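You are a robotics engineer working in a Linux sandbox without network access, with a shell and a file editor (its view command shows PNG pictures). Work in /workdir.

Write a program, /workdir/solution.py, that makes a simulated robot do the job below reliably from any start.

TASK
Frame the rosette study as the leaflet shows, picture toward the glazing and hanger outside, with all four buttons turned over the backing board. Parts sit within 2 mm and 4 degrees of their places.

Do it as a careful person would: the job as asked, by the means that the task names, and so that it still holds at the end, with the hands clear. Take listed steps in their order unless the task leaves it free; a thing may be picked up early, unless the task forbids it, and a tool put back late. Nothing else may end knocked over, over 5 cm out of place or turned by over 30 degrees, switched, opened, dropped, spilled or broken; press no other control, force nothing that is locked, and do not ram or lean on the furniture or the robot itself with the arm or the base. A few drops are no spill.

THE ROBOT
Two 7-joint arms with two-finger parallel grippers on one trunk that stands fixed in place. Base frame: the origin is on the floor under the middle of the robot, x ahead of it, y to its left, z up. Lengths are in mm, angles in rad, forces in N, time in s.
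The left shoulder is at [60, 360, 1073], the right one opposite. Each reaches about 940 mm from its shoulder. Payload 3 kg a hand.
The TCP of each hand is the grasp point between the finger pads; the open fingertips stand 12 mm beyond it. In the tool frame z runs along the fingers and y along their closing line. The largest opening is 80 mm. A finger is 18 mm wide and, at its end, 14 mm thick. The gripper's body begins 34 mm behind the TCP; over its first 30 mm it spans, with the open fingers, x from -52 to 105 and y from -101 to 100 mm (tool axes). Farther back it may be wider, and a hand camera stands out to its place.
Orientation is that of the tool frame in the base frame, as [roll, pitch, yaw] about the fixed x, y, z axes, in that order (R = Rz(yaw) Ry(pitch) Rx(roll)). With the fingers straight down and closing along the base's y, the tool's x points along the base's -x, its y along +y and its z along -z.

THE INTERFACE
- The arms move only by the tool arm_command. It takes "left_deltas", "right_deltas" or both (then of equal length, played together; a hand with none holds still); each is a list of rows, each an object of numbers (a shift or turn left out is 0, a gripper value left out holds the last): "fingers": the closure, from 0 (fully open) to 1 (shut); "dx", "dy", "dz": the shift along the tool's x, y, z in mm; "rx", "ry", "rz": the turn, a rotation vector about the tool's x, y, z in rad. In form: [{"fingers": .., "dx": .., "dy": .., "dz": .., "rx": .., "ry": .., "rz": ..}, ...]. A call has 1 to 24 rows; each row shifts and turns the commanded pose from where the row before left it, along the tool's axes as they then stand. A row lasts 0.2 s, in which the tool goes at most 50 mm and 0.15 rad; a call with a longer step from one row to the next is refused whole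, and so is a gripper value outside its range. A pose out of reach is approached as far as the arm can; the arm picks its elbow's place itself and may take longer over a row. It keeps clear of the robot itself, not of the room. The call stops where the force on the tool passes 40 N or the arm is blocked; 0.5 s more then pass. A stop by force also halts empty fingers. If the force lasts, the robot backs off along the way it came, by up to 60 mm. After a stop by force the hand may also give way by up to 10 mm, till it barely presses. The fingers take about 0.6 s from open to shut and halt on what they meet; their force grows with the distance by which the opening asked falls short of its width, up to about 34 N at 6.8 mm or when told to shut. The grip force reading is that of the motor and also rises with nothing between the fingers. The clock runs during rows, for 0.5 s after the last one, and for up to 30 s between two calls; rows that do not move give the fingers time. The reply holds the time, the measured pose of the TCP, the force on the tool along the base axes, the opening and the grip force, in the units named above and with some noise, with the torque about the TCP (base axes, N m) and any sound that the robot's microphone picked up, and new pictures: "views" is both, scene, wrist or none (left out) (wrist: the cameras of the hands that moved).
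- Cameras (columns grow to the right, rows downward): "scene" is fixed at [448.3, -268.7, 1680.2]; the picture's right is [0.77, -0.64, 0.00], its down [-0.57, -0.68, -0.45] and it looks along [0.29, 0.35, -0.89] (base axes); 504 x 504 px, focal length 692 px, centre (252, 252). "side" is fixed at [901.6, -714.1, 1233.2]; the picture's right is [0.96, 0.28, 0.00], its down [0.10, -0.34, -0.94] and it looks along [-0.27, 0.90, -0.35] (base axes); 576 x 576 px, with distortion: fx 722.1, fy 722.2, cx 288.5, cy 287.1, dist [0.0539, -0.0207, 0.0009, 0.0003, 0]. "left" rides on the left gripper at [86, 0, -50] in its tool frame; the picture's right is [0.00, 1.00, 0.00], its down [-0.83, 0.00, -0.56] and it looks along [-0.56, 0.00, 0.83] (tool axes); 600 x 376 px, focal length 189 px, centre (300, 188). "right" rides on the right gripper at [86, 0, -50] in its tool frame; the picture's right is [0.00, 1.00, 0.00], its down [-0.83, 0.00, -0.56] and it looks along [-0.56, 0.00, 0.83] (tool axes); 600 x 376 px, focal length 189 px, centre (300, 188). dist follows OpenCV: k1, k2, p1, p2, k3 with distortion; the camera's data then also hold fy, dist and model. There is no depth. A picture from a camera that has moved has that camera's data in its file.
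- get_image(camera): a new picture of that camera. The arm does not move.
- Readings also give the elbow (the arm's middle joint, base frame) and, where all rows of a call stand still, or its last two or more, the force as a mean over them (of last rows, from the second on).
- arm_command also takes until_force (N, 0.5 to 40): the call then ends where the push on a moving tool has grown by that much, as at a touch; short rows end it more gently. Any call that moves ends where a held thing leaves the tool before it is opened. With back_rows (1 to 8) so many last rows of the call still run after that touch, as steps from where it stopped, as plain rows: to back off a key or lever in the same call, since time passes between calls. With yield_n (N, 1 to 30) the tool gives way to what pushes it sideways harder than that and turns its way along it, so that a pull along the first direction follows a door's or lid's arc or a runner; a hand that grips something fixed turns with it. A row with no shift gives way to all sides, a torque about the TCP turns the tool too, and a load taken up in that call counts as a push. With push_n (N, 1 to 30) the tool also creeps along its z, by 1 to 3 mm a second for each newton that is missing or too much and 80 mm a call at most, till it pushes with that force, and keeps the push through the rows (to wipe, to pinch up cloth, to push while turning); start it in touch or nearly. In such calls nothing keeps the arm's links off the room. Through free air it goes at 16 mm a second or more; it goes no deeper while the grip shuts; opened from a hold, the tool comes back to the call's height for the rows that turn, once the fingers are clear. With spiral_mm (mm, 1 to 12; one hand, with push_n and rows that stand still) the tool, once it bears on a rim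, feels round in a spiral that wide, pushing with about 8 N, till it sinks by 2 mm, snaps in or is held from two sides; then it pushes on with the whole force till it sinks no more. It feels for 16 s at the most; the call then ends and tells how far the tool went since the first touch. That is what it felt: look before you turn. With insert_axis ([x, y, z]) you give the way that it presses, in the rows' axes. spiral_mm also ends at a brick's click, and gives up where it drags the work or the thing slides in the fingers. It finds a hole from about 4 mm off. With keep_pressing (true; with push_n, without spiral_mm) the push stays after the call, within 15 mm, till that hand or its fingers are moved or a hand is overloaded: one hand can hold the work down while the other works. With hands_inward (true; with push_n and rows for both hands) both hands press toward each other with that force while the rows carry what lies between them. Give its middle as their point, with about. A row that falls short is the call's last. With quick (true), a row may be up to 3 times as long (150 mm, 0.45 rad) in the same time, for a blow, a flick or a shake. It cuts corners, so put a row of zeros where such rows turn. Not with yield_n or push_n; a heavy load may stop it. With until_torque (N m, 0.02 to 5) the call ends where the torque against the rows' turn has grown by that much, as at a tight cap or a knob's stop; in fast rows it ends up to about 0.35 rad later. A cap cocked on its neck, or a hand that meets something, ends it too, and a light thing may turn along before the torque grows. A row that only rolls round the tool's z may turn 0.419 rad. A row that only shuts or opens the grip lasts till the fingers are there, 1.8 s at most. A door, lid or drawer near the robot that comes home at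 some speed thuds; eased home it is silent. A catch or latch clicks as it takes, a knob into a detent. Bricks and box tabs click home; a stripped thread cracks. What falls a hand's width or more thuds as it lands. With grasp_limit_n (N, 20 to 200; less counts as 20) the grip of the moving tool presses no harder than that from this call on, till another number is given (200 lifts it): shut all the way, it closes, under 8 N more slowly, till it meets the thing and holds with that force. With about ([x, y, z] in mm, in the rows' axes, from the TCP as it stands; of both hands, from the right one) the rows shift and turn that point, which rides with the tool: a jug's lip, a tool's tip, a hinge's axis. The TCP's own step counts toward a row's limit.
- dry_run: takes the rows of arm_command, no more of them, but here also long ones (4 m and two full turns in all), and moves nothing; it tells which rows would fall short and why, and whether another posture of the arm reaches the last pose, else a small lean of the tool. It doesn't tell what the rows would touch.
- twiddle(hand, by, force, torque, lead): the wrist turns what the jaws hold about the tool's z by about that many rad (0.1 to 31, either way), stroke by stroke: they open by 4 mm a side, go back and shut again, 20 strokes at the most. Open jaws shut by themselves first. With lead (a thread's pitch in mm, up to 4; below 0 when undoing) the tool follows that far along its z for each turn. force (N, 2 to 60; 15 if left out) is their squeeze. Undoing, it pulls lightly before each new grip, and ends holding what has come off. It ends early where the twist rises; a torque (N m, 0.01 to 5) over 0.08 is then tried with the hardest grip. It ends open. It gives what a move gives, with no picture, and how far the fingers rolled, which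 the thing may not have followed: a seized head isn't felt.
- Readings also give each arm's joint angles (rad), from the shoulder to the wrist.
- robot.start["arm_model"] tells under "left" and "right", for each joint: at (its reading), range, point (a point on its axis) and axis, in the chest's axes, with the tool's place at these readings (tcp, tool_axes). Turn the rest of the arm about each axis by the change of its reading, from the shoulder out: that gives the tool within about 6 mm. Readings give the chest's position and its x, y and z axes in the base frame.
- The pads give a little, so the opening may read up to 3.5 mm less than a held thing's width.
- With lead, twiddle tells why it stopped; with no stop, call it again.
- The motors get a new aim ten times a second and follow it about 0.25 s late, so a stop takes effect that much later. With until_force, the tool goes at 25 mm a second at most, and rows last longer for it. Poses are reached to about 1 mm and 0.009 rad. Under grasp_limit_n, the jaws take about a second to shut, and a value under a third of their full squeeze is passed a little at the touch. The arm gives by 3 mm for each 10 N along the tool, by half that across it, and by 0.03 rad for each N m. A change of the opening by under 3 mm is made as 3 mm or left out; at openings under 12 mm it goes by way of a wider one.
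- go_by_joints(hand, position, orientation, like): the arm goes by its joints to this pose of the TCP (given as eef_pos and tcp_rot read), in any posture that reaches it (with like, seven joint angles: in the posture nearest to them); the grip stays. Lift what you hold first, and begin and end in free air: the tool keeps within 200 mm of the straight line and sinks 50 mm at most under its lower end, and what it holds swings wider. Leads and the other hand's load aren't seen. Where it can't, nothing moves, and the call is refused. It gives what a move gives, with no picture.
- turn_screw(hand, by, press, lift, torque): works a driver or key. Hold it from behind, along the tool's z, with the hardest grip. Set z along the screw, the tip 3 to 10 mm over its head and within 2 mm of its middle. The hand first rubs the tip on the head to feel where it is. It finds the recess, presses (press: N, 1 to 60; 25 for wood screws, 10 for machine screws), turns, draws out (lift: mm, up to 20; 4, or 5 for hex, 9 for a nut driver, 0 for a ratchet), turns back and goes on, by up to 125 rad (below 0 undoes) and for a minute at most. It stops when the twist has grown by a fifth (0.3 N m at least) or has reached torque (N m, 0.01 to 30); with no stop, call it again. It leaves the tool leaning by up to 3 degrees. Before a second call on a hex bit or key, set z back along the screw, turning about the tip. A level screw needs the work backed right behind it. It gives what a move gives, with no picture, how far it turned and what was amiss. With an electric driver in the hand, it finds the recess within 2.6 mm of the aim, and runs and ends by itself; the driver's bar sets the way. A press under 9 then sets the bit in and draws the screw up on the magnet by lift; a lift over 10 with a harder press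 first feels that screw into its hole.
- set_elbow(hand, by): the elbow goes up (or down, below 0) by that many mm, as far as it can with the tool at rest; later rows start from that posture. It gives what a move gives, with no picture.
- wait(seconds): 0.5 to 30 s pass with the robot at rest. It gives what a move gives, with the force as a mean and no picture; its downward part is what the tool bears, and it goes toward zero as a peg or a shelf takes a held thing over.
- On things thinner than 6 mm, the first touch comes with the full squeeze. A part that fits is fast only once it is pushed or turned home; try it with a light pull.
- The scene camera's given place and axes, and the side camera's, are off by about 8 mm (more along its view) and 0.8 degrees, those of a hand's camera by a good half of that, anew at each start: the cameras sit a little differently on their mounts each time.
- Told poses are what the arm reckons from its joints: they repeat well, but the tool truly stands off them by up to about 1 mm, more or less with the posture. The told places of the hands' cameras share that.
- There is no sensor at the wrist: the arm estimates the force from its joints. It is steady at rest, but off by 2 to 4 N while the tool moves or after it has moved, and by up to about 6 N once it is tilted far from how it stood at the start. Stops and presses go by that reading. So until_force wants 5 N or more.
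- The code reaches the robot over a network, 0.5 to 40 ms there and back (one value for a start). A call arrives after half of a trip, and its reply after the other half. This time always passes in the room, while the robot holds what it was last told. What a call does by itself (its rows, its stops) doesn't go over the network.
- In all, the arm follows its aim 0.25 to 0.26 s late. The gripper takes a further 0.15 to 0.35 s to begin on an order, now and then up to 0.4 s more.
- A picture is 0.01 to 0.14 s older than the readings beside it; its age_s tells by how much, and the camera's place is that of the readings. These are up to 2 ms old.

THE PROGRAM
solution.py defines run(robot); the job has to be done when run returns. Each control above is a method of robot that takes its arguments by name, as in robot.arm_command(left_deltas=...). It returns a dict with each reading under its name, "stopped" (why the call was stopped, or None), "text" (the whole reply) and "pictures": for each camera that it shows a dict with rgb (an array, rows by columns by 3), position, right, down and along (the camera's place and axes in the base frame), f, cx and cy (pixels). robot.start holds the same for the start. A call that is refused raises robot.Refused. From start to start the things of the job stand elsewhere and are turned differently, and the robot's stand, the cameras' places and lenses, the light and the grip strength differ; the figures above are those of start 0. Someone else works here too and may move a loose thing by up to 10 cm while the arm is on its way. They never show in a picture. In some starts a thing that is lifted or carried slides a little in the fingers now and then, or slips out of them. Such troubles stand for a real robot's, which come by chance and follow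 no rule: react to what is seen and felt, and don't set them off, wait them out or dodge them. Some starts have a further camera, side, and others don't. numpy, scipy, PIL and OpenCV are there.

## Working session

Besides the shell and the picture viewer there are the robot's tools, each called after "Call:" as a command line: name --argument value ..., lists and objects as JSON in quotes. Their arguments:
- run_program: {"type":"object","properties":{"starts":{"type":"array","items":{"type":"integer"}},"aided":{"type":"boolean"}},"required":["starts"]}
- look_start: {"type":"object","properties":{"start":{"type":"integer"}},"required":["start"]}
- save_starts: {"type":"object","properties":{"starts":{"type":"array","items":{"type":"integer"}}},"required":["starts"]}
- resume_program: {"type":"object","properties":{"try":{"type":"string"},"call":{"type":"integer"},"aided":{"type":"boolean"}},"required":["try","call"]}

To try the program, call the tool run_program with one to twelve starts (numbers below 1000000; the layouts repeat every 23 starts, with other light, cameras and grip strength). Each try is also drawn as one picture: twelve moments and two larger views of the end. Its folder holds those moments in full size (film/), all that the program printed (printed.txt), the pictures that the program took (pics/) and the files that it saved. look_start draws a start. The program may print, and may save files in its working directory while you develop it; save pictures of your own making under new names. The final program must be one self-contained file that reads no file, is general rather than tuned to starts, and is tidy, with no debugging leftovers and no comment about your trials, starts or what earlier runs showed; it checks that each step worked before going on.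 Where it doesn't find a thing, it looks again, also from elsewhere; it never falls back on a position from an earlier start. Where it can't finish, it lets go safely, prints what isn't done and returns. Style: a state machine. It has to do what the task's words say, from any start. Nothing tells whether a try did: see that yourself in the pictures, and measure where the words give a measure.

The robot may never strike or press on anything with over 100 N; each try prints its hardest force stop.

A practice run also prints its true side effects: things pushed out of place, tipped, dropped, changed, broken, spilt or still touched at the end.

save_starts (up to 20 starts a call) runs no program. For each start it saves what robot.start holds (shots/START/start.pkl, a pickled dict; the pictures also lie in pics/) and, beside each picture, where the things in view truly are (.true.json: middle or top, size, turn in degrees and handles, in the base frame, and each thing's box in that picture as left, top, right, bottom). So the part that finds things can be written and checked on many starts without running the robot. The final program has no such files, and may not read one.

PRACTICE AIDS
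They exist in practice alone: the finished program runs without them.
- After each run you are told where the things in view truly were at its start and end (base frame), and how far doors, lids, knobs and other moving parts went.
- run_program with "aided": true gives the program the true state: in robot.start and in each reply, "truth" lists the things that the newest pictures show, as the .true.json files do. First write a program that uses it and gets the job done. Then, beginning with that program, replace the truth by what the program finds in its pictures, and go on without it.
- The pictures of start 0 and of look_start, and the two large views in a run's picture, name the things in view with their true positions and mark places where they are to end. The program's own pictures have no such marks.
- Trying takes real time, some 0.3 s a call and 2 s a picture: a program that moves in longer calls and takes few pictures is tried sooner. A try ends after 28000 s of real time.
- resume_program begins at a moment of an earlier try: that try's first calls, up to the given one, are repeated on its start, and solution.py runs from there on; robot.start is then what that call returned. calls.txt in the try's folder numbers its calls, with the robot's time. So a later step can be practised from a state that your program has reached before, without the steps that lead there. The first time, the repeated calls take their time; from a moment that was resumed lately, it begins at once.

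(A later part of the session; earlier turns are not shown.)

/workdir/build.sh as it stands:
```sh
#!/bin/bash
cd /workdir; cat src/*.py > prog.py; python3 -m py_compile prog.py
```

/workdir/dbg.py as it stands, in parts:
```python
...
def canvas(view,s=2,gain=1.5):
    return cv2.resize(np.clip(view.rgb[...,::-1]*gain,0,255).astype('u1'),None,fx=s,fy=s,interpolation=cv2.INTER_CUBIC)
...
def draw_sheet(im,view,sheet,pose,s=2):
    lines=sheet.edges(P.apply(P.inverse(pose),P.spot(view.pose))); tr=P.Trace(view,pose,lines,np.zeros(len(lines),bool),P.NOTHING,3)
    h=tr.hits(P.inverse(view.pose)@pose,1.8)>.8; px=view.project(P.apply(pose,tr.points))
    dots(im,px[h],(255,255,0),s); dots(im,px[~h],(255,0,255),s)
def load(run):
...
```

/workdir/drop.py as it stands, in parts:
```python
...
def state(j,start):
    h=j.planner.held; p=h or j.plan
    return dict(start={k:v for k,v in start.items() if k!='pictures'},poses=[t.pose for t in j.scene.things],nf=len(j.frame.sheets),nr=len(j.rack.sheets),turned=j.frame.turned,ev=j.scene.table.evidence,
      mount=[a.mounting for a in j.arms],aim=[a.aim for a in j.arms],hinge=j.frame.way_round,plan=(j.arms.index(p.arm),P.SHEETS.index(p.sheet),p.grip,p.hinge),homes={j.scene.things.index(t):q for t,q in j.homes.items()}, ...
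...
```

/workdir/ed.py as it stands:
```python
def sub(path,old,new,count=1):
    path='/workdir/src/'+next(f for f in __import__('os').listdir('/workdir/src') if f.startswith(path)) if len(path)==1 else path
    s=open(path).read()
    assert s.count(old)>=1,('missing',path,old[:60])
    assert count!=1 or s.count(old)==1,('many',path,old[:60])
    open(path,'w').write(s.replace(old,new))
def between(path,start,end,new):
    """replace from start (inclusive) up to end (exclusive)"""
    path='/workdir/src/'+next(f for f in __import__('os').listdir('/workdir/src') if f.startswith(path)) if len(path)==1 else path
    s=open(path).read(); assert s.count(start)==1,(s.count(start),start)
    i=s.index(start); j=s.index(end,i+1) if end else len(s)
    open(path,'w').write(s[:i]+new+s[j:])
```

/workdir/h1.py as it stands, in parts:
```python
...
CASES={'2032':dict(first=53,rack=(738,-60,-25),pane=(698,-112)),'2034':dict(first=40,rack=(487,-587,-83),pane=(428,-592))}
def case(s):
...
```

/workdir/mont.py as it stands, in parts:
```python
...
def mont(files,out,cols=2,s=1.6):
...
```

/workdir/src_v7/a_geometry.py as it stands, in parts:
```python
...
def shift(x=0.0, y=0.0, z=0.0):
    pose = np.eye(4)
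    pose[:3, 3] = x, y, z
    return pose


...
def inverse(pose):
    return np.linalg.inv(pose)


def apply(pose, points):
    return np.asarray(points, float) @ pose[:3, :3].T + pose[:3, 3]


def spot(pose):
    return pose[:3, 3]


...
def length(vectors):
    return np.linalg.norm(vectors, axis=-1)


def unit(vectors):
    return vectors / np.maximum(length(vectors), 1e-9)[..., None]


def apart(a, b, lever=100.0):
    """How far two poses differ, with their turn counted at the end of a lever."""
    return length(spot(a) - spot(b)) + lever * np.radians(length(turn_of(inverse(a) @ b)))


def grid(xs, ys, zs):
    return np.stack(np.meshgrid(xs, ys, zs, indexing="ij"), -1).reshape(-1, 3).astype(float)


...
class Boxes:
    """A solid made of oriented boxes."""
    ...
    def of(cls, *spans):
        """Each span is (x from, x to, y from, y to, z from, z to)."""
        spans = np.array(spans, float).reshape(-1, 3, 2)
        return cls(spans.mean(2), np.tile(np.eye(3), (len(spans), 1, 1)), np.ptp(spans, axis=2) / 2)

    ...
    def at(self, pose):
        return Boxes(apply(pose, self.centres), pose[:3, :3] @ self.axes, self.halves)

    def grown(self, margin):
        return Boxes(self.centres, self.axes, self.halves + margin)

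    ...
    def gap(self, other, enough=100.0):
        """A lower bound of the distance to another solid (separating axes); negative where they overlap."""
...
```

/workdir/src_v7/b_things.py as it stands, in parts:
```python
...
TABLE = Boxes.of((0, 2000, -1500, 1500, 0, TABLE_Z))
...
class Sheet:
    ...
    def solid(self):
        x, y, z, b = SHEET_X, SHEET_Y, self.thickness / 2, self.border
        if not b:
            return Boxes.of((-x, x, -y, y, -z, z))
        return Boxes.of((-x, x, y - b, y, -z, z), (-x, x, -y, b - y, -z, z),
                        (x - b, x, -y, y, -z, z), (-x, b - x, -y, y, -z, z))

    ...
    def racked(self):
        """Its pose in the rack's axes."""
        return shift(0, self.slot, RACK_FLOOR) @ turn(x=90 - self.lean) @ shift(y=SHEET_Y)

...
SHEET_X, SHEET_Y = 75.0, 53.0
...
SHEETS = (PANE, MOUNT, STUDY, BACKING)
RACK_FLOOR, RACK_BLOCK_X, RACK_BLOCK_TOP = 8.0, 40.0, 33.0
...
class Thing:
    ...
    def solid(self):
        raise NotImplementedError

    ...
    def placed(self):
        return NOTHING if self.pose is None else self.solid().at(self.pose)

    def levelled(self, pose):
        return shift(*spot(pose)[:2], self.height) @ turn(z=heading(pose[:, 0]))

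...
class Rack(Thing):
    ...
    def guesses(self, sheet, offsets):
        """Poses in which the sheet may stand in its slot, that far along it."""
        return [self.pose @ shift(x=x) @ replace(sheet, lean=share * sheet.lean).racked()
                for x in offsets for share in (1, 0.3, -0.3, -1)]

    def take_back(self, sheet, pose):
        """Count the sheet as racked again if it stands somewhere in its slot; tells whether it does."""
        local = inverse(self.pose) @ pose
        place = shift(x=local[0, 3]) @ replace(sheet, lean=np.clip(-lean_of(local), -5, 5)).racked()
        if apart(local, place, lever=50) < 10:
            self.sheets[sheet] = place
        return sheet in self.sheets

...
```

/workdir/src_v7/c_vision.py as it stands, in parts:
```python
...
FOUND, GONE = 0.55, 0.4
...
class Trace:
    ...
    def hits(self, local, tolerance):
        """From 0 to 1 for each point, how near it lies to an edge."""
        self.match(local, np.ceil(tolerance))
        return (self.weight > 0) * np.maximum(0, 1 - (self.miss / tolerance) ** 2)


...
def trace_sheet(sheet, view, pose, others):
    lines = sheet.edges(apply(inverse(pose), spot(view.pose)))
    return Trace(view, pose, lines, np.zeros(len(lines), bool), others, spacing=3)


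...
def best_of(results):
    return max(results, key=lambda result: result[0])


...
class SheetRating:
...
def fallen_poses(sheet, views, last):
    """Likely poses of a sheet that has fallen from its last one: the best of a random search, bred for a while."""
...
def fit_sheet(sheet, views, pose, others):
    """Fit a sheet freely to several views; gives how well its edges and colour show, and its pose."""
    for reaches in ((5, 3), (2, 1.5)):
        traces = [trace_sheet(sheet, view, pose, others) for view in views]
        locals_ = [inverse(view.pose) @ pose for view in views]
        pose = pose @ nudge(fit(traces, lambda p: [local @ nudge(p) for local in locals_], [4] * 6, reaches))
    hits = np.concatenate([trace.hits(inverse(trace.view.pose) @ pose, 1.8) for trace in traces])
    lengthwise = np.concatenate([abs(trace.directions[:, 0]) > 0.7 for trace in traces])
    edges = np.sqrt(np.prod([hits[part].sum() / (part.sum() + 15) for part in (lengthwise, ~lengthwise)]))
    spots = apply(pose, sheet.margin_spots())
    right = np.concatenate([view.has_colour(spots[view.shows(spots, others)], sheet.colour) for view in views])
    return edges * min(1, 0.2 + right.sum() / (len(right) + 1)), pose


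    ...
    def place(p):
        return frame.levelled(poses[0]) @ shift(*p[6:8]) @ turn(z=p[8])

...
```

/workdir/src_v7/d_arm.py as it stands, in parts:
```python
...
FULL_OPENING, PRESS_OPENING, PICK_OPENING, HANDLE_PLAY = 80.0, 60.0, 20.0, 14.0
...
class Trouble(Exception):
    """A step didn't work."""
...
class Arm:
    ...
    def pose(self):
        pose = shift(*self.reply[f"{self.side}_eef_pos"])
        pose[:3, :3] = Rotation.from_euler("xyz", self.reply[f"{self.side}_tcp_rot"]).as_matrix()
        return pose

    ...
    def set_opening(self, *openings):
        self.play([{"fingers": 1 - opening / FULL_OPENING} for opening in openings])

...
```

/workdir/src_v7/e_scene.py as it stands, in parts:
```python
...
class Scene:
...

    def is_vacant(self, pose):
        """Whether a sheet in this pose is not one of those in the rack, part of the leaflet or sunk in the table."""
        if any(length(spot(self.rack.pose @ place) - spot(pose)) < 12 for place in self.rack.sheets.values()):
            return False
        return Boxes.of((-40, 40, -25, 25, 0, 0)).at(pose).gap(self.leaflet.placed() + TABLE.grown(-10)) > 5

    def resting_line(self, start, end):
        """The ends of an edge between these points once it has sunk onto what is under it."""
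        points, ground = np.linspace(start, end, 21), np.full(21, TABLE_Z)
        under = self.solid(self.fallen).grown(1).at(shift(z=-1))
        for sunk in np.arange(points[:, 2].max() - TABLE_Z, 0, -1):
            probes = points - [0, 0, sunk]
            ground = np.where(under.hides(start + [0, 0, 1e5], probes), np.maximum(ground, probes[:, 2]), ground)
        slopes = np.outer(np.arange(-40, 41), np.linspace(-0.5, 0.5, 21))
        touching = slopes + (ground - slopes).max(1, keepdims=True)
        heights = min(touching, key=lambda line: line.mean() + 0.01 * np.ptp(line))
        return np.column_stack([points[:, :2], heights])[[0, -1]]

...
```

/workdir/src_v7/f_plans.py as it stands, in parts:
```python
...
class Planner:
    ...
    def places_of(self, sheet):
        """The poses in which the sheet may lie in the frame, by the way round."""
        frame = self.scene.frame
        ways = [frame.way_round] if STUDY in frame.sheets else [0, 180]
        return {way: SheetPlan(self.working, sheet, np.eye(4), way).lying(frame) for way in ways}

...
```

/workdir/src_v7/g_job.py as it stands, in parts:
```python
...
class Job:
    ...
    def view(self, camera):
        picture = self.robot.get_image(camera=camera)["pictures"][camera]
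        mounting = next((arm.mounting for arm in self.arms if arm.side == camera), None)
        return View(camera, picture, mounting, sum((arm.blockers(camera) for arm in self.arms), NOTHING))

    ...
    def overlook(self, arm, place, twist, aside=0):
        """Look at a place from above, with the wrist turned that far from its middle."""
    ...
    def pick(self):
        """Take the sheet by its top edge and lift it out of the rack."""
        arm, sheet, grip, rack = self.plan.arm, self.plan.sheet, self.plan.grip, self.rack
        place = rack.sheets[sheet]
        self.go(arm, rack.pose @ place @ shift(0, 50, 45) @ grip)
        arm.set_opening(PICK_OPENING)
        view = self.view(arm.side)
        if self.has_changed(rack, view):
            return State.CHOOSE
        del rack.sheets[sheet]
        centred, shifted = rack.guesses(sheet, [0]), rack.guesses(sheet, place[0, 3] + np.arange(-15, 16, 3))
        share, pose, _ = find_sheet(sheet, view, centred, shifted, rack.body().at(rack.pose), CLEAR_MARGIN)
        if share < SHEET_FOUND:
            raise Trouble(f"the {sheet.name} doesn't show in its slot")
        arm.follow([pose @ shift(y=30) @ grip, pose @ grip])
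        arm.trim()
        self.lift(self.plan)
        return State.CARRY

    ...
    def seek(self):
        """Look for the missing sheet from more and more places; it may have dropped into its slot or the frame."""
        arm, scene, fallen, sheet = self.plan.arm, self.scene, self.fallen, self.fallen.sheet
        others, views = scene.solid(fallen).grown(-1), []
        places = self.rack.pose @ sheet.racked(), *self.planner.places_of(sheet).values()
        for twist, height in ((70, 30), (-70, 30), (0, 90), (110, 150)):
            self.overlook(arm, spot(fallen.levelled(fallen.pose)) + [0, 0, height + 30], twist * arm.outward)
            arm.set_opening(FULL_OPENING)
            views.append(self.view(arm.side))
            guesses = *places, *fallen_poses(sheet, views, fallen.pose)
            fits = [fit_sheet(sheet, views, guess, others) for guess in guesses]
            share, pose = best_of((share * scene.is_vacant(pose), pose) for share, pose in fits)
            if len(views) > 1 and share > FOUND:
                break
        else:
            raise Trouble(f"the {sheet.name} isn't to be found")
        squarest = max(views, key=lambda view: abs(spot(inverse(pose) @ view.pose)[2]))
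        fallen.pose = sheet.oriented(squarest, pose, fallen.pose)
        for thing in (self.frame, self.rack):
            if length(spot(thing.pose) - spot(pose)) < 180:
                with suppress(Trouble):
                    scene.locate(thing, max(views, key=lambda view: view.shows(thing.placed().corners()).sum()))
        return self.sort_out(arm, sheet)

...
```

```bash
cd /workdir && cp prog.py solution.py; for d in runs/041*; do echo $d; grep -E "NOTE (drop|case)|Traceback|  sheet" $d/out.txt | cut -c12-150; done
```

```text
runs/041_start1100
   sheet 0.65 at [ 381.9 -644.2  820.9] true [381.0, -644.0, 821.0] yaw -73.0 tilt 93 z [768.0, 874.0] margin -0.03
 NOTE drop 0 row 1
 NOTE case [39, 42, 45, 48] [  0.6 -64.8  61. ] -73.0 86 [768.0, 874.0]
   sheet 0.75 at [ 378.3 -645.5  820.9] true [377.0, -646.0, 821.0] yaw -73.0 tilt 86 z [768.0, 874.0] margin -0.00
 NOTE drop 0 row 0
 NOTE case [64, 67, 70, 73] [  1.  -64.9  61. ] -73.0 87 [768.0, 874.0]
   sheet 0.73 at [ 378.  -645.5  820.9] true [378.0, -646.0, 821.0] yaw -73.0 tilt 87 z [768.0, 874.0] margin 0.00
 NOTE drop 0 row 1
 NOTE case [89, 92, 95, 98] [  0.6 -59.   61. ] -73.0 94 [768.0, 874.0]
runs/041_start1101
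   sheet 0.68 at [ 805.2 -183.5  820.9] true [803.0, -182.0, 821.0] yaw -41.0 tilt 93 z [768.0, 874.0] margin 0.00
 NOTE drop 0 row 1
 NOTE case [35, 38, 41, 44] [  2.  -64.2  61. ] -41.0 86 [768.0, 874.0]
   sheet 0.61 at [ 808.1 -191.5  821. ] true [804.0, -189.0, 821.0] yaw -41.0 tilt 86 z [768.0, 874.0] margin 0.13
 NOTE drop 0 row 1
 NOTE case [60, 63, 66, 69] [  5.2 -64.   61. ] -41.0 86 [768.0, 874.0]
   sheet 0.73 at [ 807.  -191.9  821. ] true [806.0, -190.0, 821.0] yaw -41.0 tilt 86 z [768.0, 874.0] margin 0.17
 NOTE drop 0 row 1
 NOTE case [83, 86, 89, 92] [ -28.  -182.6 -759. ] -102.0 0 [0.0, 2.0]
runs/041_start1102
   sheet 0.84 at [749.5 -79.  821. ] true [750.0, -79.0, 821.0] yaw -63.0 tilt 93 z [768.0, 874.0] margin -0.00
 NOTE drop 0 row 1
 NOTE case [34, 37, 40, 43] [  2.  -64.5  61. ] -63.0 86 [768.0, 874.0]
   sheet 0.78 at [744.9 -82.6 821. ] true [746.0, -83.0, 821.0] yaw -63.0 tilt 86 z [768.0, 874.0] margin 0.04
 NOTE drop 0 row 1
 NOTE case [59, 62, 65, 68] [  73.5 -355.2 -759. ] -25.0 180 [0.0, 2.0]
runs/041_start1103
   sheet 0.78 at [ 710.9 -113.9  820.9] true [710.0, -114.0, 821.0] yaw -105.0 tilt 93 z [768.0, 874.0] margin -0.01
 NOTE drop 0 row 2
 NOTE case [62, 65, 68, 71] [ -0.1 -35.6  80. ] -105.0 116 [792.0, 888.0]
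runs/041_start1104
   sheet 0.81 at [ 786.  -103.3  821. ] true [787.0, -103.0, 821.0] yaw -52.0 tilt 93 z [768.0, 874.0] margin 0.00
 NOTE drop 0 row 0
 NOTE case [35, 38, 41, 44] [  0.7 -60.1  61. ] -52.0 94 [768.0, 874.0]
   sheet 0.83 at [ 785.4 -104.3  821. ] true [786.0, -104.0, 821.0] yaw -52.0 tilt 94 z [768.0, 874.0] margin 0.13
 NOTE drop 0 row 1
 NOTE case [60, 63, 66, 69] [ -2.5 -65.5  61. ] -52.0 86 [768.0, 874.0]
   sheet 0.78 at [ 780.5 -108.5  820.9] true [781.0, -108.0, 821.0] yaw -52.0 tilt 86 z [768.0, 874.0] margin 0.02
 NOTE drop 0 row 2
 NOTE case [86, 89, 92, 95] [   7.1 -309.3 -759. ] -11.0 180 [0.0, 2.0]
runs/041_start1105
   sheet 0.74 at [719.8 -38.4 820.9] true [720.0, -40.0, 821.0] yaw -45.0 tilt 93 z [768.0, 874.0] margin 0.00
 NOTE drop 0 row 1
 NOTE case [34, 37, 40, 43] [ 16.6 -63.6  61. ] -45.0 88 [768.0, 874.0]
   sheet 0.79 at [728.1 -51.4 821. ] true [729.0, -53.0, 821.0] yaw -45.0 tilt 88 z [768.0, 874.0] margin 0.33
 NOTE drop 0 row 1
 NOTE case [58, 61, 64, 67] [ 14.4 -64.8  61. ] -45.0 87 [768.0, 874.0]
   sheet 0.77 at [726.4 -50.3 820.9] true [727.0, -52.0, 821.0] yaw -45.0 tilt 87 z [768.0, 874.0] margin 0.24
 NOTE drop 0 row 0
 NOTE case [83, 86, 89, 92] [ 14.9 -63.1  61. ] -44.0 86 [768.0, 874.0]
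runs/041_start1106
   sheet 0.59 at [ 774.2 -221.8  820.9] true [774.0, -221.0, 821.0] yaw -11.0 tilt 93 z [768.0, 874.0] margin -0.01
 NOTE drop 0 row 2
 NOTE case [35, 38, 41, 44] [ -2.9 -64.1  61. ] -11.0 86 [768.0, 874.0]
   sheet 0.73 at [ 772.9 -227.1  820.8] true [771.0, -226.0, 821.0] yaw -11.0 tilt 86 z [768.0, 874.0] margin 0.05
 NOTE drop 0 row 1
 NOTE case [60, 63, 66, 69] [ -2.8 -59.8  61. ] -11.0 94 [768.0, 874.0]
   sheet 0.54 at [ 773.9 -222.9  820.8] true [772.0, -222.0, 821.0] yaw -11.0 tilt 94 z [768.0, 874.0] margin 0.07
 NOTE drop 0 row 1
 NOTE case [85, 88, 91, 94] [ -2.8 -59.3  61. ] -12.0 93 [768.0, 874.0]
runs/041_start1107
   sheet 0.82 at [ 815.1 -272.5  820.9] true [815.0, -272.0, 821.0] yaw -40.0 tilt 93 z [768.0, 874.0] margin 0.00
 NOTE drop 0 row 0
 NOTE case [35, 38, 41, 44] [ -1.9 -59.1  61. ] -40.0 94 [768.0, 874.0]
   sheet 0.84 at [ 814.4 -271.5  820.9] true [814.0, -271.0, 821.0] yaw -40.0 tilt 94 z [768.0, 874.0] margin 0.12
 NOTE drop 0 row 0
 NOTE case [60, 63, 66, 69] [ -1.4 -59.   61. ] -40.0 94 [768.0, 874.0]
   sheet 0.82 at [ 815.6 -272.8  820.9] true [815.0, -272.0, 821.0] yaw -40.0 tilt 94 z [768.0, 874.0] margin -0.00
 NOTE drop 0 row 1
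 NOTE case [85, 88, 91, 94] [ -0.3 -60.3  61. ] -40.0 93 [768.0, 874.0]
runs/041_start1108
   sheet 0.68 at [ 810.  -199.4  820.9] true [810.0, -198.0, 821.0] yaw -67.0 tilt 93 z [768.0, 874.0] margin -0.01
 NOTE drop 0 row 1
 NOTE case [33, 36, 39, 42] [  3.9 -63.2  61. ] -67.0 86 [768.0, 874.0]
   sheet 0.70 at [ 806.1 -204.9  820.9] true [807.0, -204.0, 821.0] yaw -67.0 tilt 86 z [768.0, 874.0] margin 0.14
 NOTE drop 0 row 1
 NOTE case [58, 61, 64, 67] [  2.7 -60.   61. ] -67.0 94 [768.0, 874.0]
   sheet 0.68 at [ 810.1 -203.4  820.9] true [810.0, -202.0, 821.0] yaw -67.0 tilt 94 z [768.0, 874.0] margin 0.11
 NOTE drop 0 row 0
 NOTE case [83, 86, 89, 92] [  3.7 -58.9  61. ] -67.0 94 [768.0, 874.0]
runs/041_start1109
   sheet 0.76 at [ 443.  -499.3  820.9] true [443.0, -498.0, 821.0] yaw -72.0 tilt 93 z [768.0, 874.0] margin 0.01
 NOTE drop 0 row 2
 NOTE case [34, 37, 40, 43] [  1.1 -35.8  80. ] -72.0 116 [792.0, 888.0]
```

```bash
cd /workdir && nproc && cat > h3.py <<'E'
"""offline search for a fallen sheet over all stored cases"""
import re,pickle,time,h1
from h1 import *
from multiprocessing import Pool
def cases():
    C=[('real',s) for s in CASES]
    for f in sorted(glob.glob('runs/04*/out.txt')):
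        C+=[('lift',f.split('/')[1],eval(m)) for m in re.findall(r'NOTE case (\[.*?\])',open(f).read())]
    C+=[('drop',f.split('/')[1]) for f in sorted(glob.glob('runs/*/state.pkl'))]
    return C
def get(c):
    if c[0]=='real':
        sc,vs,k=case(c[1]); sh=P.PANE; vs=vs[:4]; last=sc.fallen.levelled(sc.rack.pose@sh.racked()); t=dict(centre=[*k['pane'],821],tilt=90)
    elif c[0]=='lift':
        V=dbg.load(c[1]); vs=[V[n] for n in c[2]]; sc=vs[0].scene; sh=P.SHEETS[len(sc.frame.sheets)]; last=np.load(f'runs/{c[1]}/last{c[2][0]}.npy'); t=next(v.d['truth'][sh.name] for v in vs if sh.name in v.d['truth'])
    else:
        V=dbg.load(c[1]); s=pickle.load(open(f'runs/{c[1]}/state.pkl','rb')); ai,k,g,h=s['plan']; sh=P.SHEETS[k]; vs=[]
        for n in sorted(V):
            v=V[n]
            if n>s['n'] and v.doubt<1 and v.camera==('right','left')[ai]:
                if vs and P.apart(vs[-1].pose,v.pose)<10: vs[-1]=v
                else: vs.append(v)
        vs=vs[:2]; sc=vs[0].scene; sc.rack.sheets={q:q.racked() for q in P.SHEETS[k+1:]}; last=sc.fallen.levelled(s['eef'][ai]@P.inverse(g)); t=next((v.d['truth'][sh.name] for v in vs if sh.name in v.d['truth']),dict(centre=[0,0,0],tilt=0))
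    sc.fallen.sheet,sc.fallen.pose=sh,last
    return sc,vs,sh,t
def old(sc,vs,sh):
    others=sc.solid(sc.fallen).grown(-1)
    fits=[P.fit_sheet(sh,vs,g,others) for g in (sc.rack.pose@sh.racked(),*P.fallen_poses(sh,vs,sc.fallen.pose))]
    return [(s*sc.is_vacant(p),p) for s,p in fits]
def one(c):
    sc,vs,sh,t=get(c); o=f"{c[1][-8:]:9}{sh.name.split()[1][:5]:6}z{t['centre'][2]:4.0f} t{t['tilt']:4}"
    for n in range(2,len(vs)+1):
        t0=time.time(); R=F(sc,vs[:n],sh); e=[P.length(P.spot(p)-t['centre']) for _,p in R]
        g=max([r[0] for r,d in zip(R,e) if d<5],default=0); w=max([r[0] for r,d in zip(R,e) if d>=5],default=0); far=max([r[0] for r,d in zip(R,e) if d>=22],default=0)
        o+=f" | {g:.2f} {w:.2f} {far:.2f}"+(' ok' if g>max(w,P.FOUND) else ' XX' if w>P.FOUND else ' --')
    return o+f' {time.time()-t0:.1f}s'
F=old
if __name__=='__main__':
    for r in Pool(2).imap(one,cases()): print(r)
E
OMP_NUM_THREADS=1 python3 h3.py
```

```text
2
2032     pane  z 821 t  90 | 0.00 0.11 0.00 -- | 0.00 0.09 0.00 -- | 0.00 0.09 0.00 -- 3.0s
2034     pane  z 821 t  90 | 0.35 0.00 0.00 -- | 0.47 0.00 0.00 -- | 0.52 0.00 0.00 -- 3.0s
tart1100 pane  z 821 t  86 | 0.00 0.89 0.89 XX | 0.00 0.24 0.00 -- | 0.00 0.24 0.00 -- 3.1s
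tart1100 pane  z 821 t  87 | 0.00 0.88 0.88 XX | 0.00 0.70 0.70 XX | 0.24 0.00 0.00 -- 2.9s
tart1100 pane  z 821 t  94 | 0.48 0.89 0.89 XX | 0.63 0.82 0.82 XX | 0.55 0.00 0.00 -- 2.9s
tart1101 pane  z 821 t  86 | 0.00 0.85 0.85 XX | 0.00 0.82 0.82 XX | 0.00 0.21 0.00 -- 2.9s
tart1101 pane  z 821 t  86 | 0.00 0.85 0.85 XX | 0.00 0.86 0.86 XX | 0.00 0.22 0.00 -- 3.0s
tart1101 pane  z   1 t   0 | 0.00 0.08 0.08 -- | 0.00 0.08 0.08 -- | 0.00 0.08 0.08 -- 2.9s
tart1102 pane  z 821 t  86 | 0.00 0.70 0.70 XX | 0.24 0.72 0.72 XX | 0.00 0.24 0.00 -- 3.0s
tart1102 pane  z   1 t 180 | 0.00 0.63 0.63 XX | 0.00 0.63 0.63 XX | 0.00 0.13 0.13 -- 3.0s
tart1103 pane  z 840 t 116 | 0.00 0.71 0.64 XX | 0.00 0.70 0.08 XX | 0.00 0.72 0.18 XX 3.1s
tart1104 pane  z 821 t  94 | 0.60 0.00 0.00 ok | 0.70 0.00 0.00 ok | 0.61 0.00 0.00 ok 3.0s
tart1104 pane  z 821 t  86 | 0.00 0.28 0.00 -- | 0.00 0.23 0.00 -- | 0.00 0.18 0.00 -- 2.8s
tart1104 pane  z   1 t 180 | 0.00 0.06 0.06 -- | 0.00 0.66 0.66 XX | 0.00 0.09 0.09 -- 2.9s
tart1105 pane  z 821 t  88 | 0.00 0.48 0.48 -- | 0.00 0.39 0.39 -- | 0.00 0.29 0.29 -- 2.9s
tart1105 pane  z 821 t  87 | 0.00 0.51 0.51 -- | 0.00 0.42 0.42 -- | 0.00 0.34 0.34 -- 2.9s
tart1105 pane  z 821 t  86 | 0.00 0.49 0.49 -- | 0.00 0.35 0.35 -- | 0.00 0.37 0.37 -- 3.0s
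tart1106 pane  z 821 t  86 | 0.17 0.00 0.00 -- | 0.00 0.17 0.00 -- | 0.00 0.17 0.00 -- 2.9s
tart1106 pane  z 821 t  94 | 0.47 0.00 0.00 -- | 0.58 0.00 0.00 ok | 0.47 0.00 0.00 -- 3.0s
tart1106 pane  z 821 t  93 | 0.61 0.00 0.00 ok | 0.64 0.00 0.00 ok | 0.51 0.00 0.00 -- 2.9s
tart1107 pane  z 821 t  94 | 0.34 0.00 0.00 -- | 0.54 0.00 0.00 -- | 0.53 0.00 0.00 -- 2.9s
tart1107 pane  z 821 t  94 | 0.34 0.00 0.00 -- | 0.53 0.00 0.00 -- | 0.57 0.00 0.00 ok 3.0s
tart1107 pane  z 821 t  93 | 0.34 0.16 0.16 -- | 0.53 0.00 0.00 -- | 0.57 0.00 0.00 ok 3.0s
tart1108 pane  z 821 t  86 | 0.24 0.00 0.00 -- | 0.26 0.00 0.00 -- | 0.00 0.17 0.00 -- 2.9s
tart1108 pane  z 821 t  94 | 0.58 0.00 0.00 ok | 0.64 0.00 0.00 ok | 0.60 0.00 0.00 ok 3.0s
tart1108 pane  z 821 t  94 | 0.57 0.76 0.76 XX | 0.64 0.65 0.65 XX | 0.52 0.00 0.00 -- 3.0s
tart1109 pane  z 840 t 116 | 0.85 0.74 0.45 ok | 0.00 0.76 0.27 XX | 0.88 0.70 0.28 ok 3.1s
_start14 mount z 779 t 180 | 0.76 0.06 0.06 ok 1.6s
_start15 board z 786 t   8 | 0.90 0.36 0.36 ok 1.5s
_start17 board z 781 t   3 | 0.92 0.30 0.30 ok 1.6s
_start18 mount z 787 t 173 | 0.77 0.11 0.11 ok 1.8s
_start20 mount z 777 t 165 | 0.88 0.07 0.07 ok 1.7s
_start21 mount z 783 t   6 | 0.87 0.11 0.11 ok 1.9s
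_start22 board z 788 t  10 | 0.89 0.67 0.67 ok 1.7s
_start23 pane  z 786 t  11 | 0.90 0.12 0.12 ok 1.6s
_start24 mount z 783 t   8 | 0.83 0.09 0.09 ok 1.9s
_start28 pane  z 783 t  15 | 0.89 0.05 0.05 ok 1.6smultiprocessing.pool.RemoteTraceback: 
"""
Traceback (most recent call last):
  File "/workdir/h3.py", line 36, in one
    return o+f' {time.time()-t0:.1f}s'
                             ^^
UnboundLocalError: cannot access local variable 't0' where it is not associated with a value
"""

The above exception was the direct cause of the following exception:

Traceback (most recent call last):
  File "/workdir/h3.py", line 39, in <module>
    for r in Pool(2).imap(one,cases()): print(r)
             ~~~~~~~~~~~~^^^^^^^^^^^^^
UnboundLocalError: cannot access local variable 't0' where it is not associated with a value
```

```bash
cd /workdir && cat > h4.py <<'E'
from h3 import *
C=cases(); ims=[]
for i in (2,5,8,10,14,25,26,13):
    sc,vs,sh,t=get(C[i]); n=3 if i in(26,13) else 2; s,p=P.best_of(old(sc,vs[:n],sh)); print(C[i][1],round(s,2),P.spot(p),np.degrees(np.arccos(abs(p[2,2]))).round(),t['centre'],P.spot(P.inverse(sc.rack.pose)@p))
    v=vs[1]; im=dbg.canvas(v,1,1.4); dbg.draw_sheet(im,v,sh,p,1); ims.append(im)
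mont.mont(ims,'m.png',3,0.85)
E
OMP_NUM_THREADS=1 python3 h4.py
```

```text
041_start1100 0.89 [ 463.16 -619.93  822.88] 80.0 [377.0, -646.0, 821.0] [ 1.03 25.19 62.88]
041_start1101 0.85 [ 868.52 -112.22  828.82] 64.0 [804.0, -189.0, 821.0] [ 1.53 36.09 68.82]
041_start1102 0.7 [781.93 -61.27 841.57] 80.0 [746.0, -83.0, 821.0] [ -0.81 -22.6   81.57]
041_start1103 0.71 [ 749.96 -123.94  836.7 ] 84.0 [734.0, -120.0, 840.0] [ -0.41 -19.21  76.7 ]
041_start1105 0.48 [742.2   -7.81 840.2 ] 76.0 [729.0, -53.0, 821.0] [ -5.93 -22.23  80.2 ]
041_start1108 0.76 [ 857.88 -174.17  819.32] 76.0 [810.0, -202.0, 821.0] [-2.48 -3.89 59.32]
041_start1109 0.76 [ 480.64 -488.57  838.61] 84.0 [466.0, -493.0, 840.0] [  1.43 -20.54  78.61]
041_start1104 0.66 [823.23 -75.16 824.32] 65.0 [593.0, -266.0, 1.0] [  1.27 -10.31  64.32]
```

View /workdir/m.png

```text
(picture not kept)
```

```bash
cd /workdir && sed -i "s/    return o+f' {time.time()-t0:.1f}s'/    return o/" h3.py && cat > h5.py <<'E'
from h3 import *
import h3
def slots(rack): return P.Boxes.of(*[(-P.SHEET_X-3,P.SHEET_X+3,s.slot-9,s.slot+9,0,P.RACK_FLOOR+2*P.SHEET_Y+3) for s in rack.sheets]).at(rack.pose)
def parts(sh,vs,p,others):
    tr=[P.trace_sheet(sh,v,p,others) for v in vs]; h=np.concatenate([t.hits(P.inverse(t.view.pose)@p,1.8) for t in tr]); lw=np.concatenate([abs(t.directions[:,0])>.7 for t in tr])
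    return np.sqrt(np.prod([h[q].sum()/(q.sum()+15) for q in(lw,~lw)]))
def one(c):
    sc,vs,sh,t=get(c); o=f"{c[1][-4:]:5}z{t['centre'][2]:4.0f} t{t['tilt']:4}"; others=sc.solid(sc.fallen).grown(-1)+slots(sc.rack); R=sc.rack
    for n in (2,3,4):
        G=R.guesses(sh,range(-18,19,6))+[R.pose@P.shift(x,0,24)@P.replace(sh,lean=26).racked() for x in range(-18,19,6)]
        Q=[P.fit_sheet(sh,vs[:n],g,others)[1] for g in G]; Q=[(parts(sh,vs[:n],p,others),p) for p in Q]; e=[P.length(P.spot(p)-t['centre']) for _,p in Q]
        g=max([r[0] for r,d in zip(Q,e) if d<5],default=0); w=max([r[0] for r,d in zip(Q,e) if d>=5],default=0); far=max([r[0] for r,d in zip(Q,e) if d>=22],default=0)
        o+=f" | {g:.2f} {w:.2f} {far:.2f}"
    p=P.best_of(Q)[1]
    return o+' cos '+str(np.array([P.unit(P.spot(P.inverse(p)@v.pose))[2] for v in vs]))
if __name__=='__main__':
    for r in Pool(2).imap(one,cases()[:27]): print(r)
E
OMP_NUM_THREADS=1 python3 h5.py 2>&1 | tail -40
```

```text
2032 z 821 t  90 | 0.86 0.71 0.61 | 0.89 0.60 0.51 | 0.89 0.61 0.45 cos [ 0.11  0.08  0.29 -0.14]
2034 z 821 t  90 | 0.87 0.68 0.51 | 0.90 0.59 0.44 | 0.89 0.66 0.52 cos [ 0.22  0.15  0.38 -0.03]
1100 z 821 t  86 | 0.79 0.63 0.49 | 0.82 0.63 0.44 | 0.82 0.66 0.57 cos [-0.05  0.12  0.23 -0.23]
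1100 z 821 t  87 | 0.86 0.65 0.46 | 0.86 0.69 0.45 | 0.84 0.72 0.43 cos [ 0.01  0.2   0.28 -0.2 ]
1100 z 821 t  94 | 0.81 0.64 0.43 | 0.84 0.56 0.42 | 0.84 0.52 0.47 cos [ 0.14  0.32  0.4  -0.07]
1101 z 821 t  86 | 0.82 0.68 0.40 | 0.86 0.61 0.36 | 0.85 0.65 0.42 cos [ 0.27  0.13  0.38 -0.05]
1101 z 821 t  86 | 0.83 0.63 0.50 | 0.86 0.63 0.47 | 0.86 0.63 0.56 cos [ 0.32  0.18  0.41 -0.02]
1101 z   1 t   0 | 0.00 0.37 0.37 | 0.00 0.36 0.36 | 0.00 0.35 0.35 cos [0.71 0.58 0.88 0.52]
1102 z 821 t  86 | 0.89 0.58 0.58 | 0.90 0.51 0.51 | 0.91 0.59 0.47 cos [ 0.35 -0.43 -0.11  0.33]
1102 z   1 t 180 | 0.00 0.59 0.59 | 0.00 0.55 0.55 | 0.00 0.50 0.50 cos [0.83 0.22 0.47 0.83]
1103 z 840 t 116 | 0.65 0.35 0.23 | 0.78 0.38 0.30 | 0.87 0.43 0.30 cos [0.87 0.13 0.55 0.69]
1104 z 821 t  94 | 0.84 0.63 0.58 | 0.88 0.52 0.49 | 0.89 0.58 0.50 cos [0.53 0.17 0.5  0.19]
1104 z 821 t  86 | 0.79 0.63 0.54 | 0.80 0.59 0.46 | 0.82 0.61 0.47 cos [0.42 0.04 0.38 0.07]
1104 z   1 t 180 | 0.00 0.48 0.48 | 0.00 0.47 0.47 | 0.00 0.46 0.46 cos [0.81 0.47 0.88 0.64]
1105 z 821 t  88 | 0.81 0.49 0.35 | 0.83 0.54 0.42 | 0.83 0.56 0.41 cos [ 0.23 -0.44 -0.2   0.24]
1105 z 821 t  87 | 0.82 0.53 0.37 | 0.85 0.57 0.47 | 0.86 0.55 0.39 cos [ 0.25 -0.43 -0.2   0.24]
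1105 z 821 t  86 | 0.80 0.55 0.37 | 0.85 0.55 0.47 | 0.84 0.57 0.44 cos [ 0.26 -0.43 -0.2   0.24]
1106 z 821 t  86 | 0.74 0.57 0.38 | 0.77 0.74 0.36 | 0.79 0.76 0.39 cos [-0.11  0.21  0.24 -0.28]
1106 z 821 t  94 | 0.73 0.58 0.41 | 0.78 0.54 0.35 | 0.76 0.55 0.38 cos [ 0.08  0.4   0.42 -0.11]
1106 z 821 t  93 | 0.77 0.69 0.43 | 0.79 0.61 0.38 | 0.76 0.60 0.40 cos [ 0.03  0.33  0.38 -0.15]
1107 z 821 t  94 | 0.87 0.68 0.50 | 0.89 0.52 0.46 | 0.89 0.62 0.54 cos [0.21 0.18 0.5  0.05]
1107 z 821 t  94 | 0.86 0.69 0.44 | 0.88 0.51 0.42 | 0.89 0.61 0.48 cos [0.2  0.17 0.49 0.04]
1107 z 821 t  93 | 0.87 0.69 0.45 | 0.89 0.52 0.38 | 0.90 0.62 0.46 cos [0.18 0.16 0.48 0.03]
1108 z 821 t  86 | 0.74 0.65 0.44 | 0.79 0.61 0.35 | 0.80 0.58 0.32 cos [ 0.46 -0.03  0.36  0.11]
1108 z 821 t  94 | 0.79 0.65 0.56 | 0.79 0.56 0.44 | 0.81 0.51 0.38 cos [ 0.46 -0.02  0.52  0.28]
1108 z 821 t  94 | 0.84 0.52 0.52 | 0.86 0.49 0.49 | 0.82 0.49 0.39 cos [0.58 0.11 0.48 0.24]
1109 z 840 t 116 | 0.85 0.51 0.51 | 0.86 0.43 0.40 | 0.88 0.41 0.38 cos [0.68 0.56 0.78 0.44]
```

```bash
cd /workdir && cat > e4.py <<'E'
from ed import *
sub('b','''    def take_back(self''','''    def landings(self, sheet):
        """Poses in which the sheet may have dropped into its slot, or onto it so that it leans on the next one."""
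        offsets, leaning = range(-18, 19, 6), replace(sheet, lean=26).racked()
        propped = [self.pose @ shift(x, 0, RACK_BLOCK_TOP - RACK_FLOOR - 1) @ leaning for x in offsets]
        return self.guesses(sheet, offsets) + propped

    def taken_room(self):
        """The room that the racked sheets may fill, whichever way they lean."""
        spans = [(-SHEET_X, SHEET_X, sheet.slot - 6, sheet.slot + 6, 0, 2 * SHEET_Y) for sheet in self.sheets]
        return Boxes.of(*spans).grown(3).at(self.pose @ shift(z=RACK_FLOOR))

    def take_back(self''')
sub('c','''    """Fit a sheet freely to several views; gives how well its edges and colour show, and its pose."""
''','''    """Fit a sheet freely to several views from above; gives how well it shows, and its pose.

    Its colour counts the less the more upright it stands.
    """
''')
sub('c','''    return edges * min(1, 0.2 + right.sum() / (len(right) + 1)), pose''','''    return edges * min(1, 0.8 - 0.6 * abs(pose[2, 2]) + right.sum() / (len(right) + 1)), pose''')
between('e','''    def is_vacant(''','''    def resting_line''','''    def is_vacant(self, pose):
        """Whether a sheet in this pose is neither part of the leaflet nor sunk in the table."""
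        return Boxes.of((-40, 40, -25, 25, 0, 0)).at(pose).gap(self.leaflet.placed() + TABLE.grown(-10)) > 5

    def fallen_fits(self, views, places):
        """How well the fallen sheet shows, and its pose, for fits from these places, the rack and all around."""
        sheet, others = self.fallen.sheet, self.solid(self.fallen).grown(-1) + self.rack.taken_room()
        for guess in (*places, *self.rack.landings(sheet), *fallen_poses(sheet, views, self.fallen.pose)):
            share, pose = fit_sheet(sheet, views, guess, others)
            yield share * self.is_vacant(pose), pose

''')
between('g','''        others, views = scene.solid(fallen).grown(-1), []''','''                break
        else:
            raise Trouble(f"the {sheet.name} isn't to be found")''','''        views = []
        for twist, height in ((70, 60), (-70, 60), (0, 120), (110, 180)):
            self.overlook(arm, spot(fallen.levelled(fallen.pose)) + [0, 0, height], twist * arm.outward)
            arm.set_opening(FULL_OPENING)
            views.append(self.view(arm.side))
            if len(views) < 3:
                continue
            share, pose = best_of(scene.fallen_fits(views, self.planner.places_of(sheet).values()))
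            if share > FOUND:
''')
sub('g','''        centred, shifted = rack.guesses(sheet, [0]), rack.guesses(sheet, place[0, 3] + np.arange(-15, 16, 3))''','''        centred, shifted = (rack.guesses(sheet, place[0, 3] + np.arange(-play, play + 1, 3)) for play in (0, 15))''')
E
python3 e4.py && ./build.sh && sed -i 's/^F=old/F=lambda sc,vs,sh: list(sc.fallen_fits(vs,[]))/; s/for n in range(2,len(vs)+1):/for n in range(min(3,len(vs)),len(vs)+1):/' h3.py && OMP_NUM_THREADS=1 python3 h3.py 2>&1 | tail -60
```

```text
tart1100 pane  z 821 t  86 | 0.82 0.63 0.45 ok | 0.82 0.66 0.57 ok
tart1100 pane  z 821 t  87 | 0.86 0.69 0.48 ok | 0.84 0.72 0.42 ok
tart1100 pane  z 821 t  94 | 0.84 0.56 0.42 ok | 0.84 0.56 0.55 ok
tart1101 pane  z 821 t  86 | 0.86 0.62 0.39 ok | 0.85 0.61 0.43 ok
tart1101 pane  z 821 t  86 | 0.86 0.63 0.47 ok | 0.86 0.63 0.56 ok
tart1101 pane  z   1 t   0 | 0.00 0.31 0.31 -- | 0.00 0.30 0.30 --
tart1102 pane  z 821 t  86 | 0.90 0.51 0.51 ok | 0.91 0.59 0.47 ok
tart1102 pane  z   1 t 180 | 0.00 0.80 0.80 XX | 0.00 0.79 0.79 XX
tart1103 pane  z 840 t 116 | 0.78 0.70 0.62 ok | 0.87 0.71 0.58 ok
tart1104 pane  z 821 t  94 | 0.88 0.52 0.49 ok | 0.90 0.58 0.50 ok
tart1104 pane  z 821 t  86 | 0.80 0.59 0.46 ok | 0.81 0.61 0.53 ok
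tart1104 pane  z   1 t 180 | 0.00 0.42 0.42 -- | 0.00 0.39 0.39 --
tart1105 pane  z 821 t  88 | 0.83 0.54 0.41 ok | 0.83 0.63 0.63 ok
tart1105 pane  z 821 t  87 | 0.85 0.57 0.44 ok | 0.86 0.57 0.57 ok
tart1105 pane  z 821 t  86 | 0.85 0.55 0.40 ok | 0.84 0.57 0.39 ok
tart1106 pane  z 821 t  86 | 0.77 0.74 0.32 ok | 0.79 0.76 0.39 ok
tart1106 pane  z 821 t  94 | 0.78 0.54 0.35 ok | 0.76 0.55 0.38 ok
tart1106 pane  z 821 t  93 | 0.79 0.61 0.39 ok | 0.76 0.60 0.55 ok
tart1107 pane  z 821 t  94 | 0.88 0.52 0.46 ok | 0.89 0.62 0.53 ok
tart1107 pane  z 821 t  94 | 0.88 0.53 0.53 ok | 0.89 0.62 0.47 ok
tart1107 pane  z 821 t  93 | 0.89 0.52 0.49 ok | 0.90 0.62 0.46 ok
tart1108 pane  z 821 t  86 | 0.79 0.61 0.35 ok | 0.80 0.59 0.33 ok
tart1108 pane  z 821 t  94 | 0.79 0.56 0.44 ok | 0.81 0.51 0.38 ok
tart1108 pane  z 821 t  94 | 0.86 0.49 0.48 ok | 0.82 0.49 0.39 ok
tart1109 pane  z 840 t 116 | 0.86 0.68 0.40 ok | 0.88 0.70 0.46 ok
_start14 mount z 779 t 180 | 0.76 0.25 0.25 ok
_start15 board z 786 t   8 | 0.90 0.39 0.39 ok
_start17 board z 781 t   3 | 0.92 0.45 0.45 ok
_start18 mount z 787 t 173 | 0.77 0.37 0.37 ok
_start20 mount z 777 t 165 | 0.88 0.29 0.29 ok
_start21 mount z 783 t   6 | 0.87 0.38 0.38 ok
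_start22 board z 788 t  10 | 0.89 0.72 0.72 ok
_start23 pane  z 786 t  11 | 0.90 0.38 0.38 ok
_start24 mount z 783 t   8 | 0.83 0.35 0.35 ok
_start28 pane  z 783 t  15 | 0.89 0.27 0.27 ok
_start29 mount z 841 t 114 | 0.00 0.58 0.58 XX
multiprocessing.pool.RemoteTraceback: 
"""
Traceback (most recent call last):
  File "/workdir/h3.py", line 31, in one
    sc,vs,sh,t=get(c); o=f"{c[1][-8:]:9}{sh.name.split()[1][:5]:6}z{t['centre'][2]:4.0f} t{t['tilt']:4}"
               ~~~^^^
  File "/workdir/h3.py", line 23, in get
    vs=vs[:2]; sc=vs[0].scene; sc.rack.sheets={q:q.racked() for q in P.SHEETS[k+1:]}; last=sc.fallen.levelled(s['eef'][ai]@P.inverse(g)); t=next((v.d['truth'][sh.name] for v in vs if sh.name in v.d['truth']),dict(centre=[0,0,0],tilt=0))
                  ~~^^^
IndexError: list index out of range
"""

The above exception was the direct cause of the following exception:

Traceback (most recent call last):
  File "/workdir/h3.py", line 39, in <module>
    for r in Pool(2).imap(one,cases()): print(r)
             ~~~~~~~~~~~~^^^^^^^^^^^^^
IndexError: list index out of range
```

```bash
cd /workdir && python3 - <<'E'
import re
s=open('h3.py').read()
s=s.replace("def one(c):\n    sc,vs,sh,t=get(c);","def one(c):\n    try: sc,vs,sh,t=get(c)\n    except IndexError: return c[1]+' no views'\n   ")
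open('h3.py','w').write(s)
E
cat > h4.py <<'E'
from h3 import *
C=cases(); ims=[]
for c in [C[9]]+[c for c in C if c[1].endswith('start29')][:1]:
    sc,vs,sh,t=get(c); vs=vs[:3]; s,p=P.best_of(F(sc,vs,sh)); l=P.inverse(sc.rack.pose)@p; print(c,round(s,2),P.spot(p),t,P.apply(l,P.grid([0],(-53,53),[0])),P.apply(P.inverse(sc.rack.pose),t['centre']),sc.rack.sheets.keys().__len__())
    for v in vs: im=dbg.canvas(v,1,1.4); dbg.draw_sheet(im,v,sh,p,1); ims.append(im)
mont.mont(ims,'m.png',3,0.85)
E
OMP_NUM_THREADS=1 python3 h4.py
```

```text
('lift', '041_start1102', [59, 62, 65, 68]) 0.8 [772.19 -64.5  821.35] {'name': 'glazing pane', 'centre': [520.0, -280.0, 1.0], 'size': [150.0, 106.0, 2.0], 'yaw': -25.0, 'tilt': 180, 'foot_top_z': [0.0, 2.0]} [[ -2.3  -29.3    8.44]
 [ -2.83 -35.4  114.26]] [  73.46 -355.25 -759.  ] 3
('drop', '016_start29') 0.58 [ 679.43 -243.1   815.13] {'name': 'window mount', 'centre': [757.0, -75.0, 841.0], 'size': [150.0, 106.0, 3.0], 'yaw': -26.0, 'tilt': 114, 'foot_top_z': [792.0, 890.0]} [[   8.42 -194.4     4.53]
 [  -8.86 -168.05  105.74]] [-4.57  3.86 81.  ] 2
```

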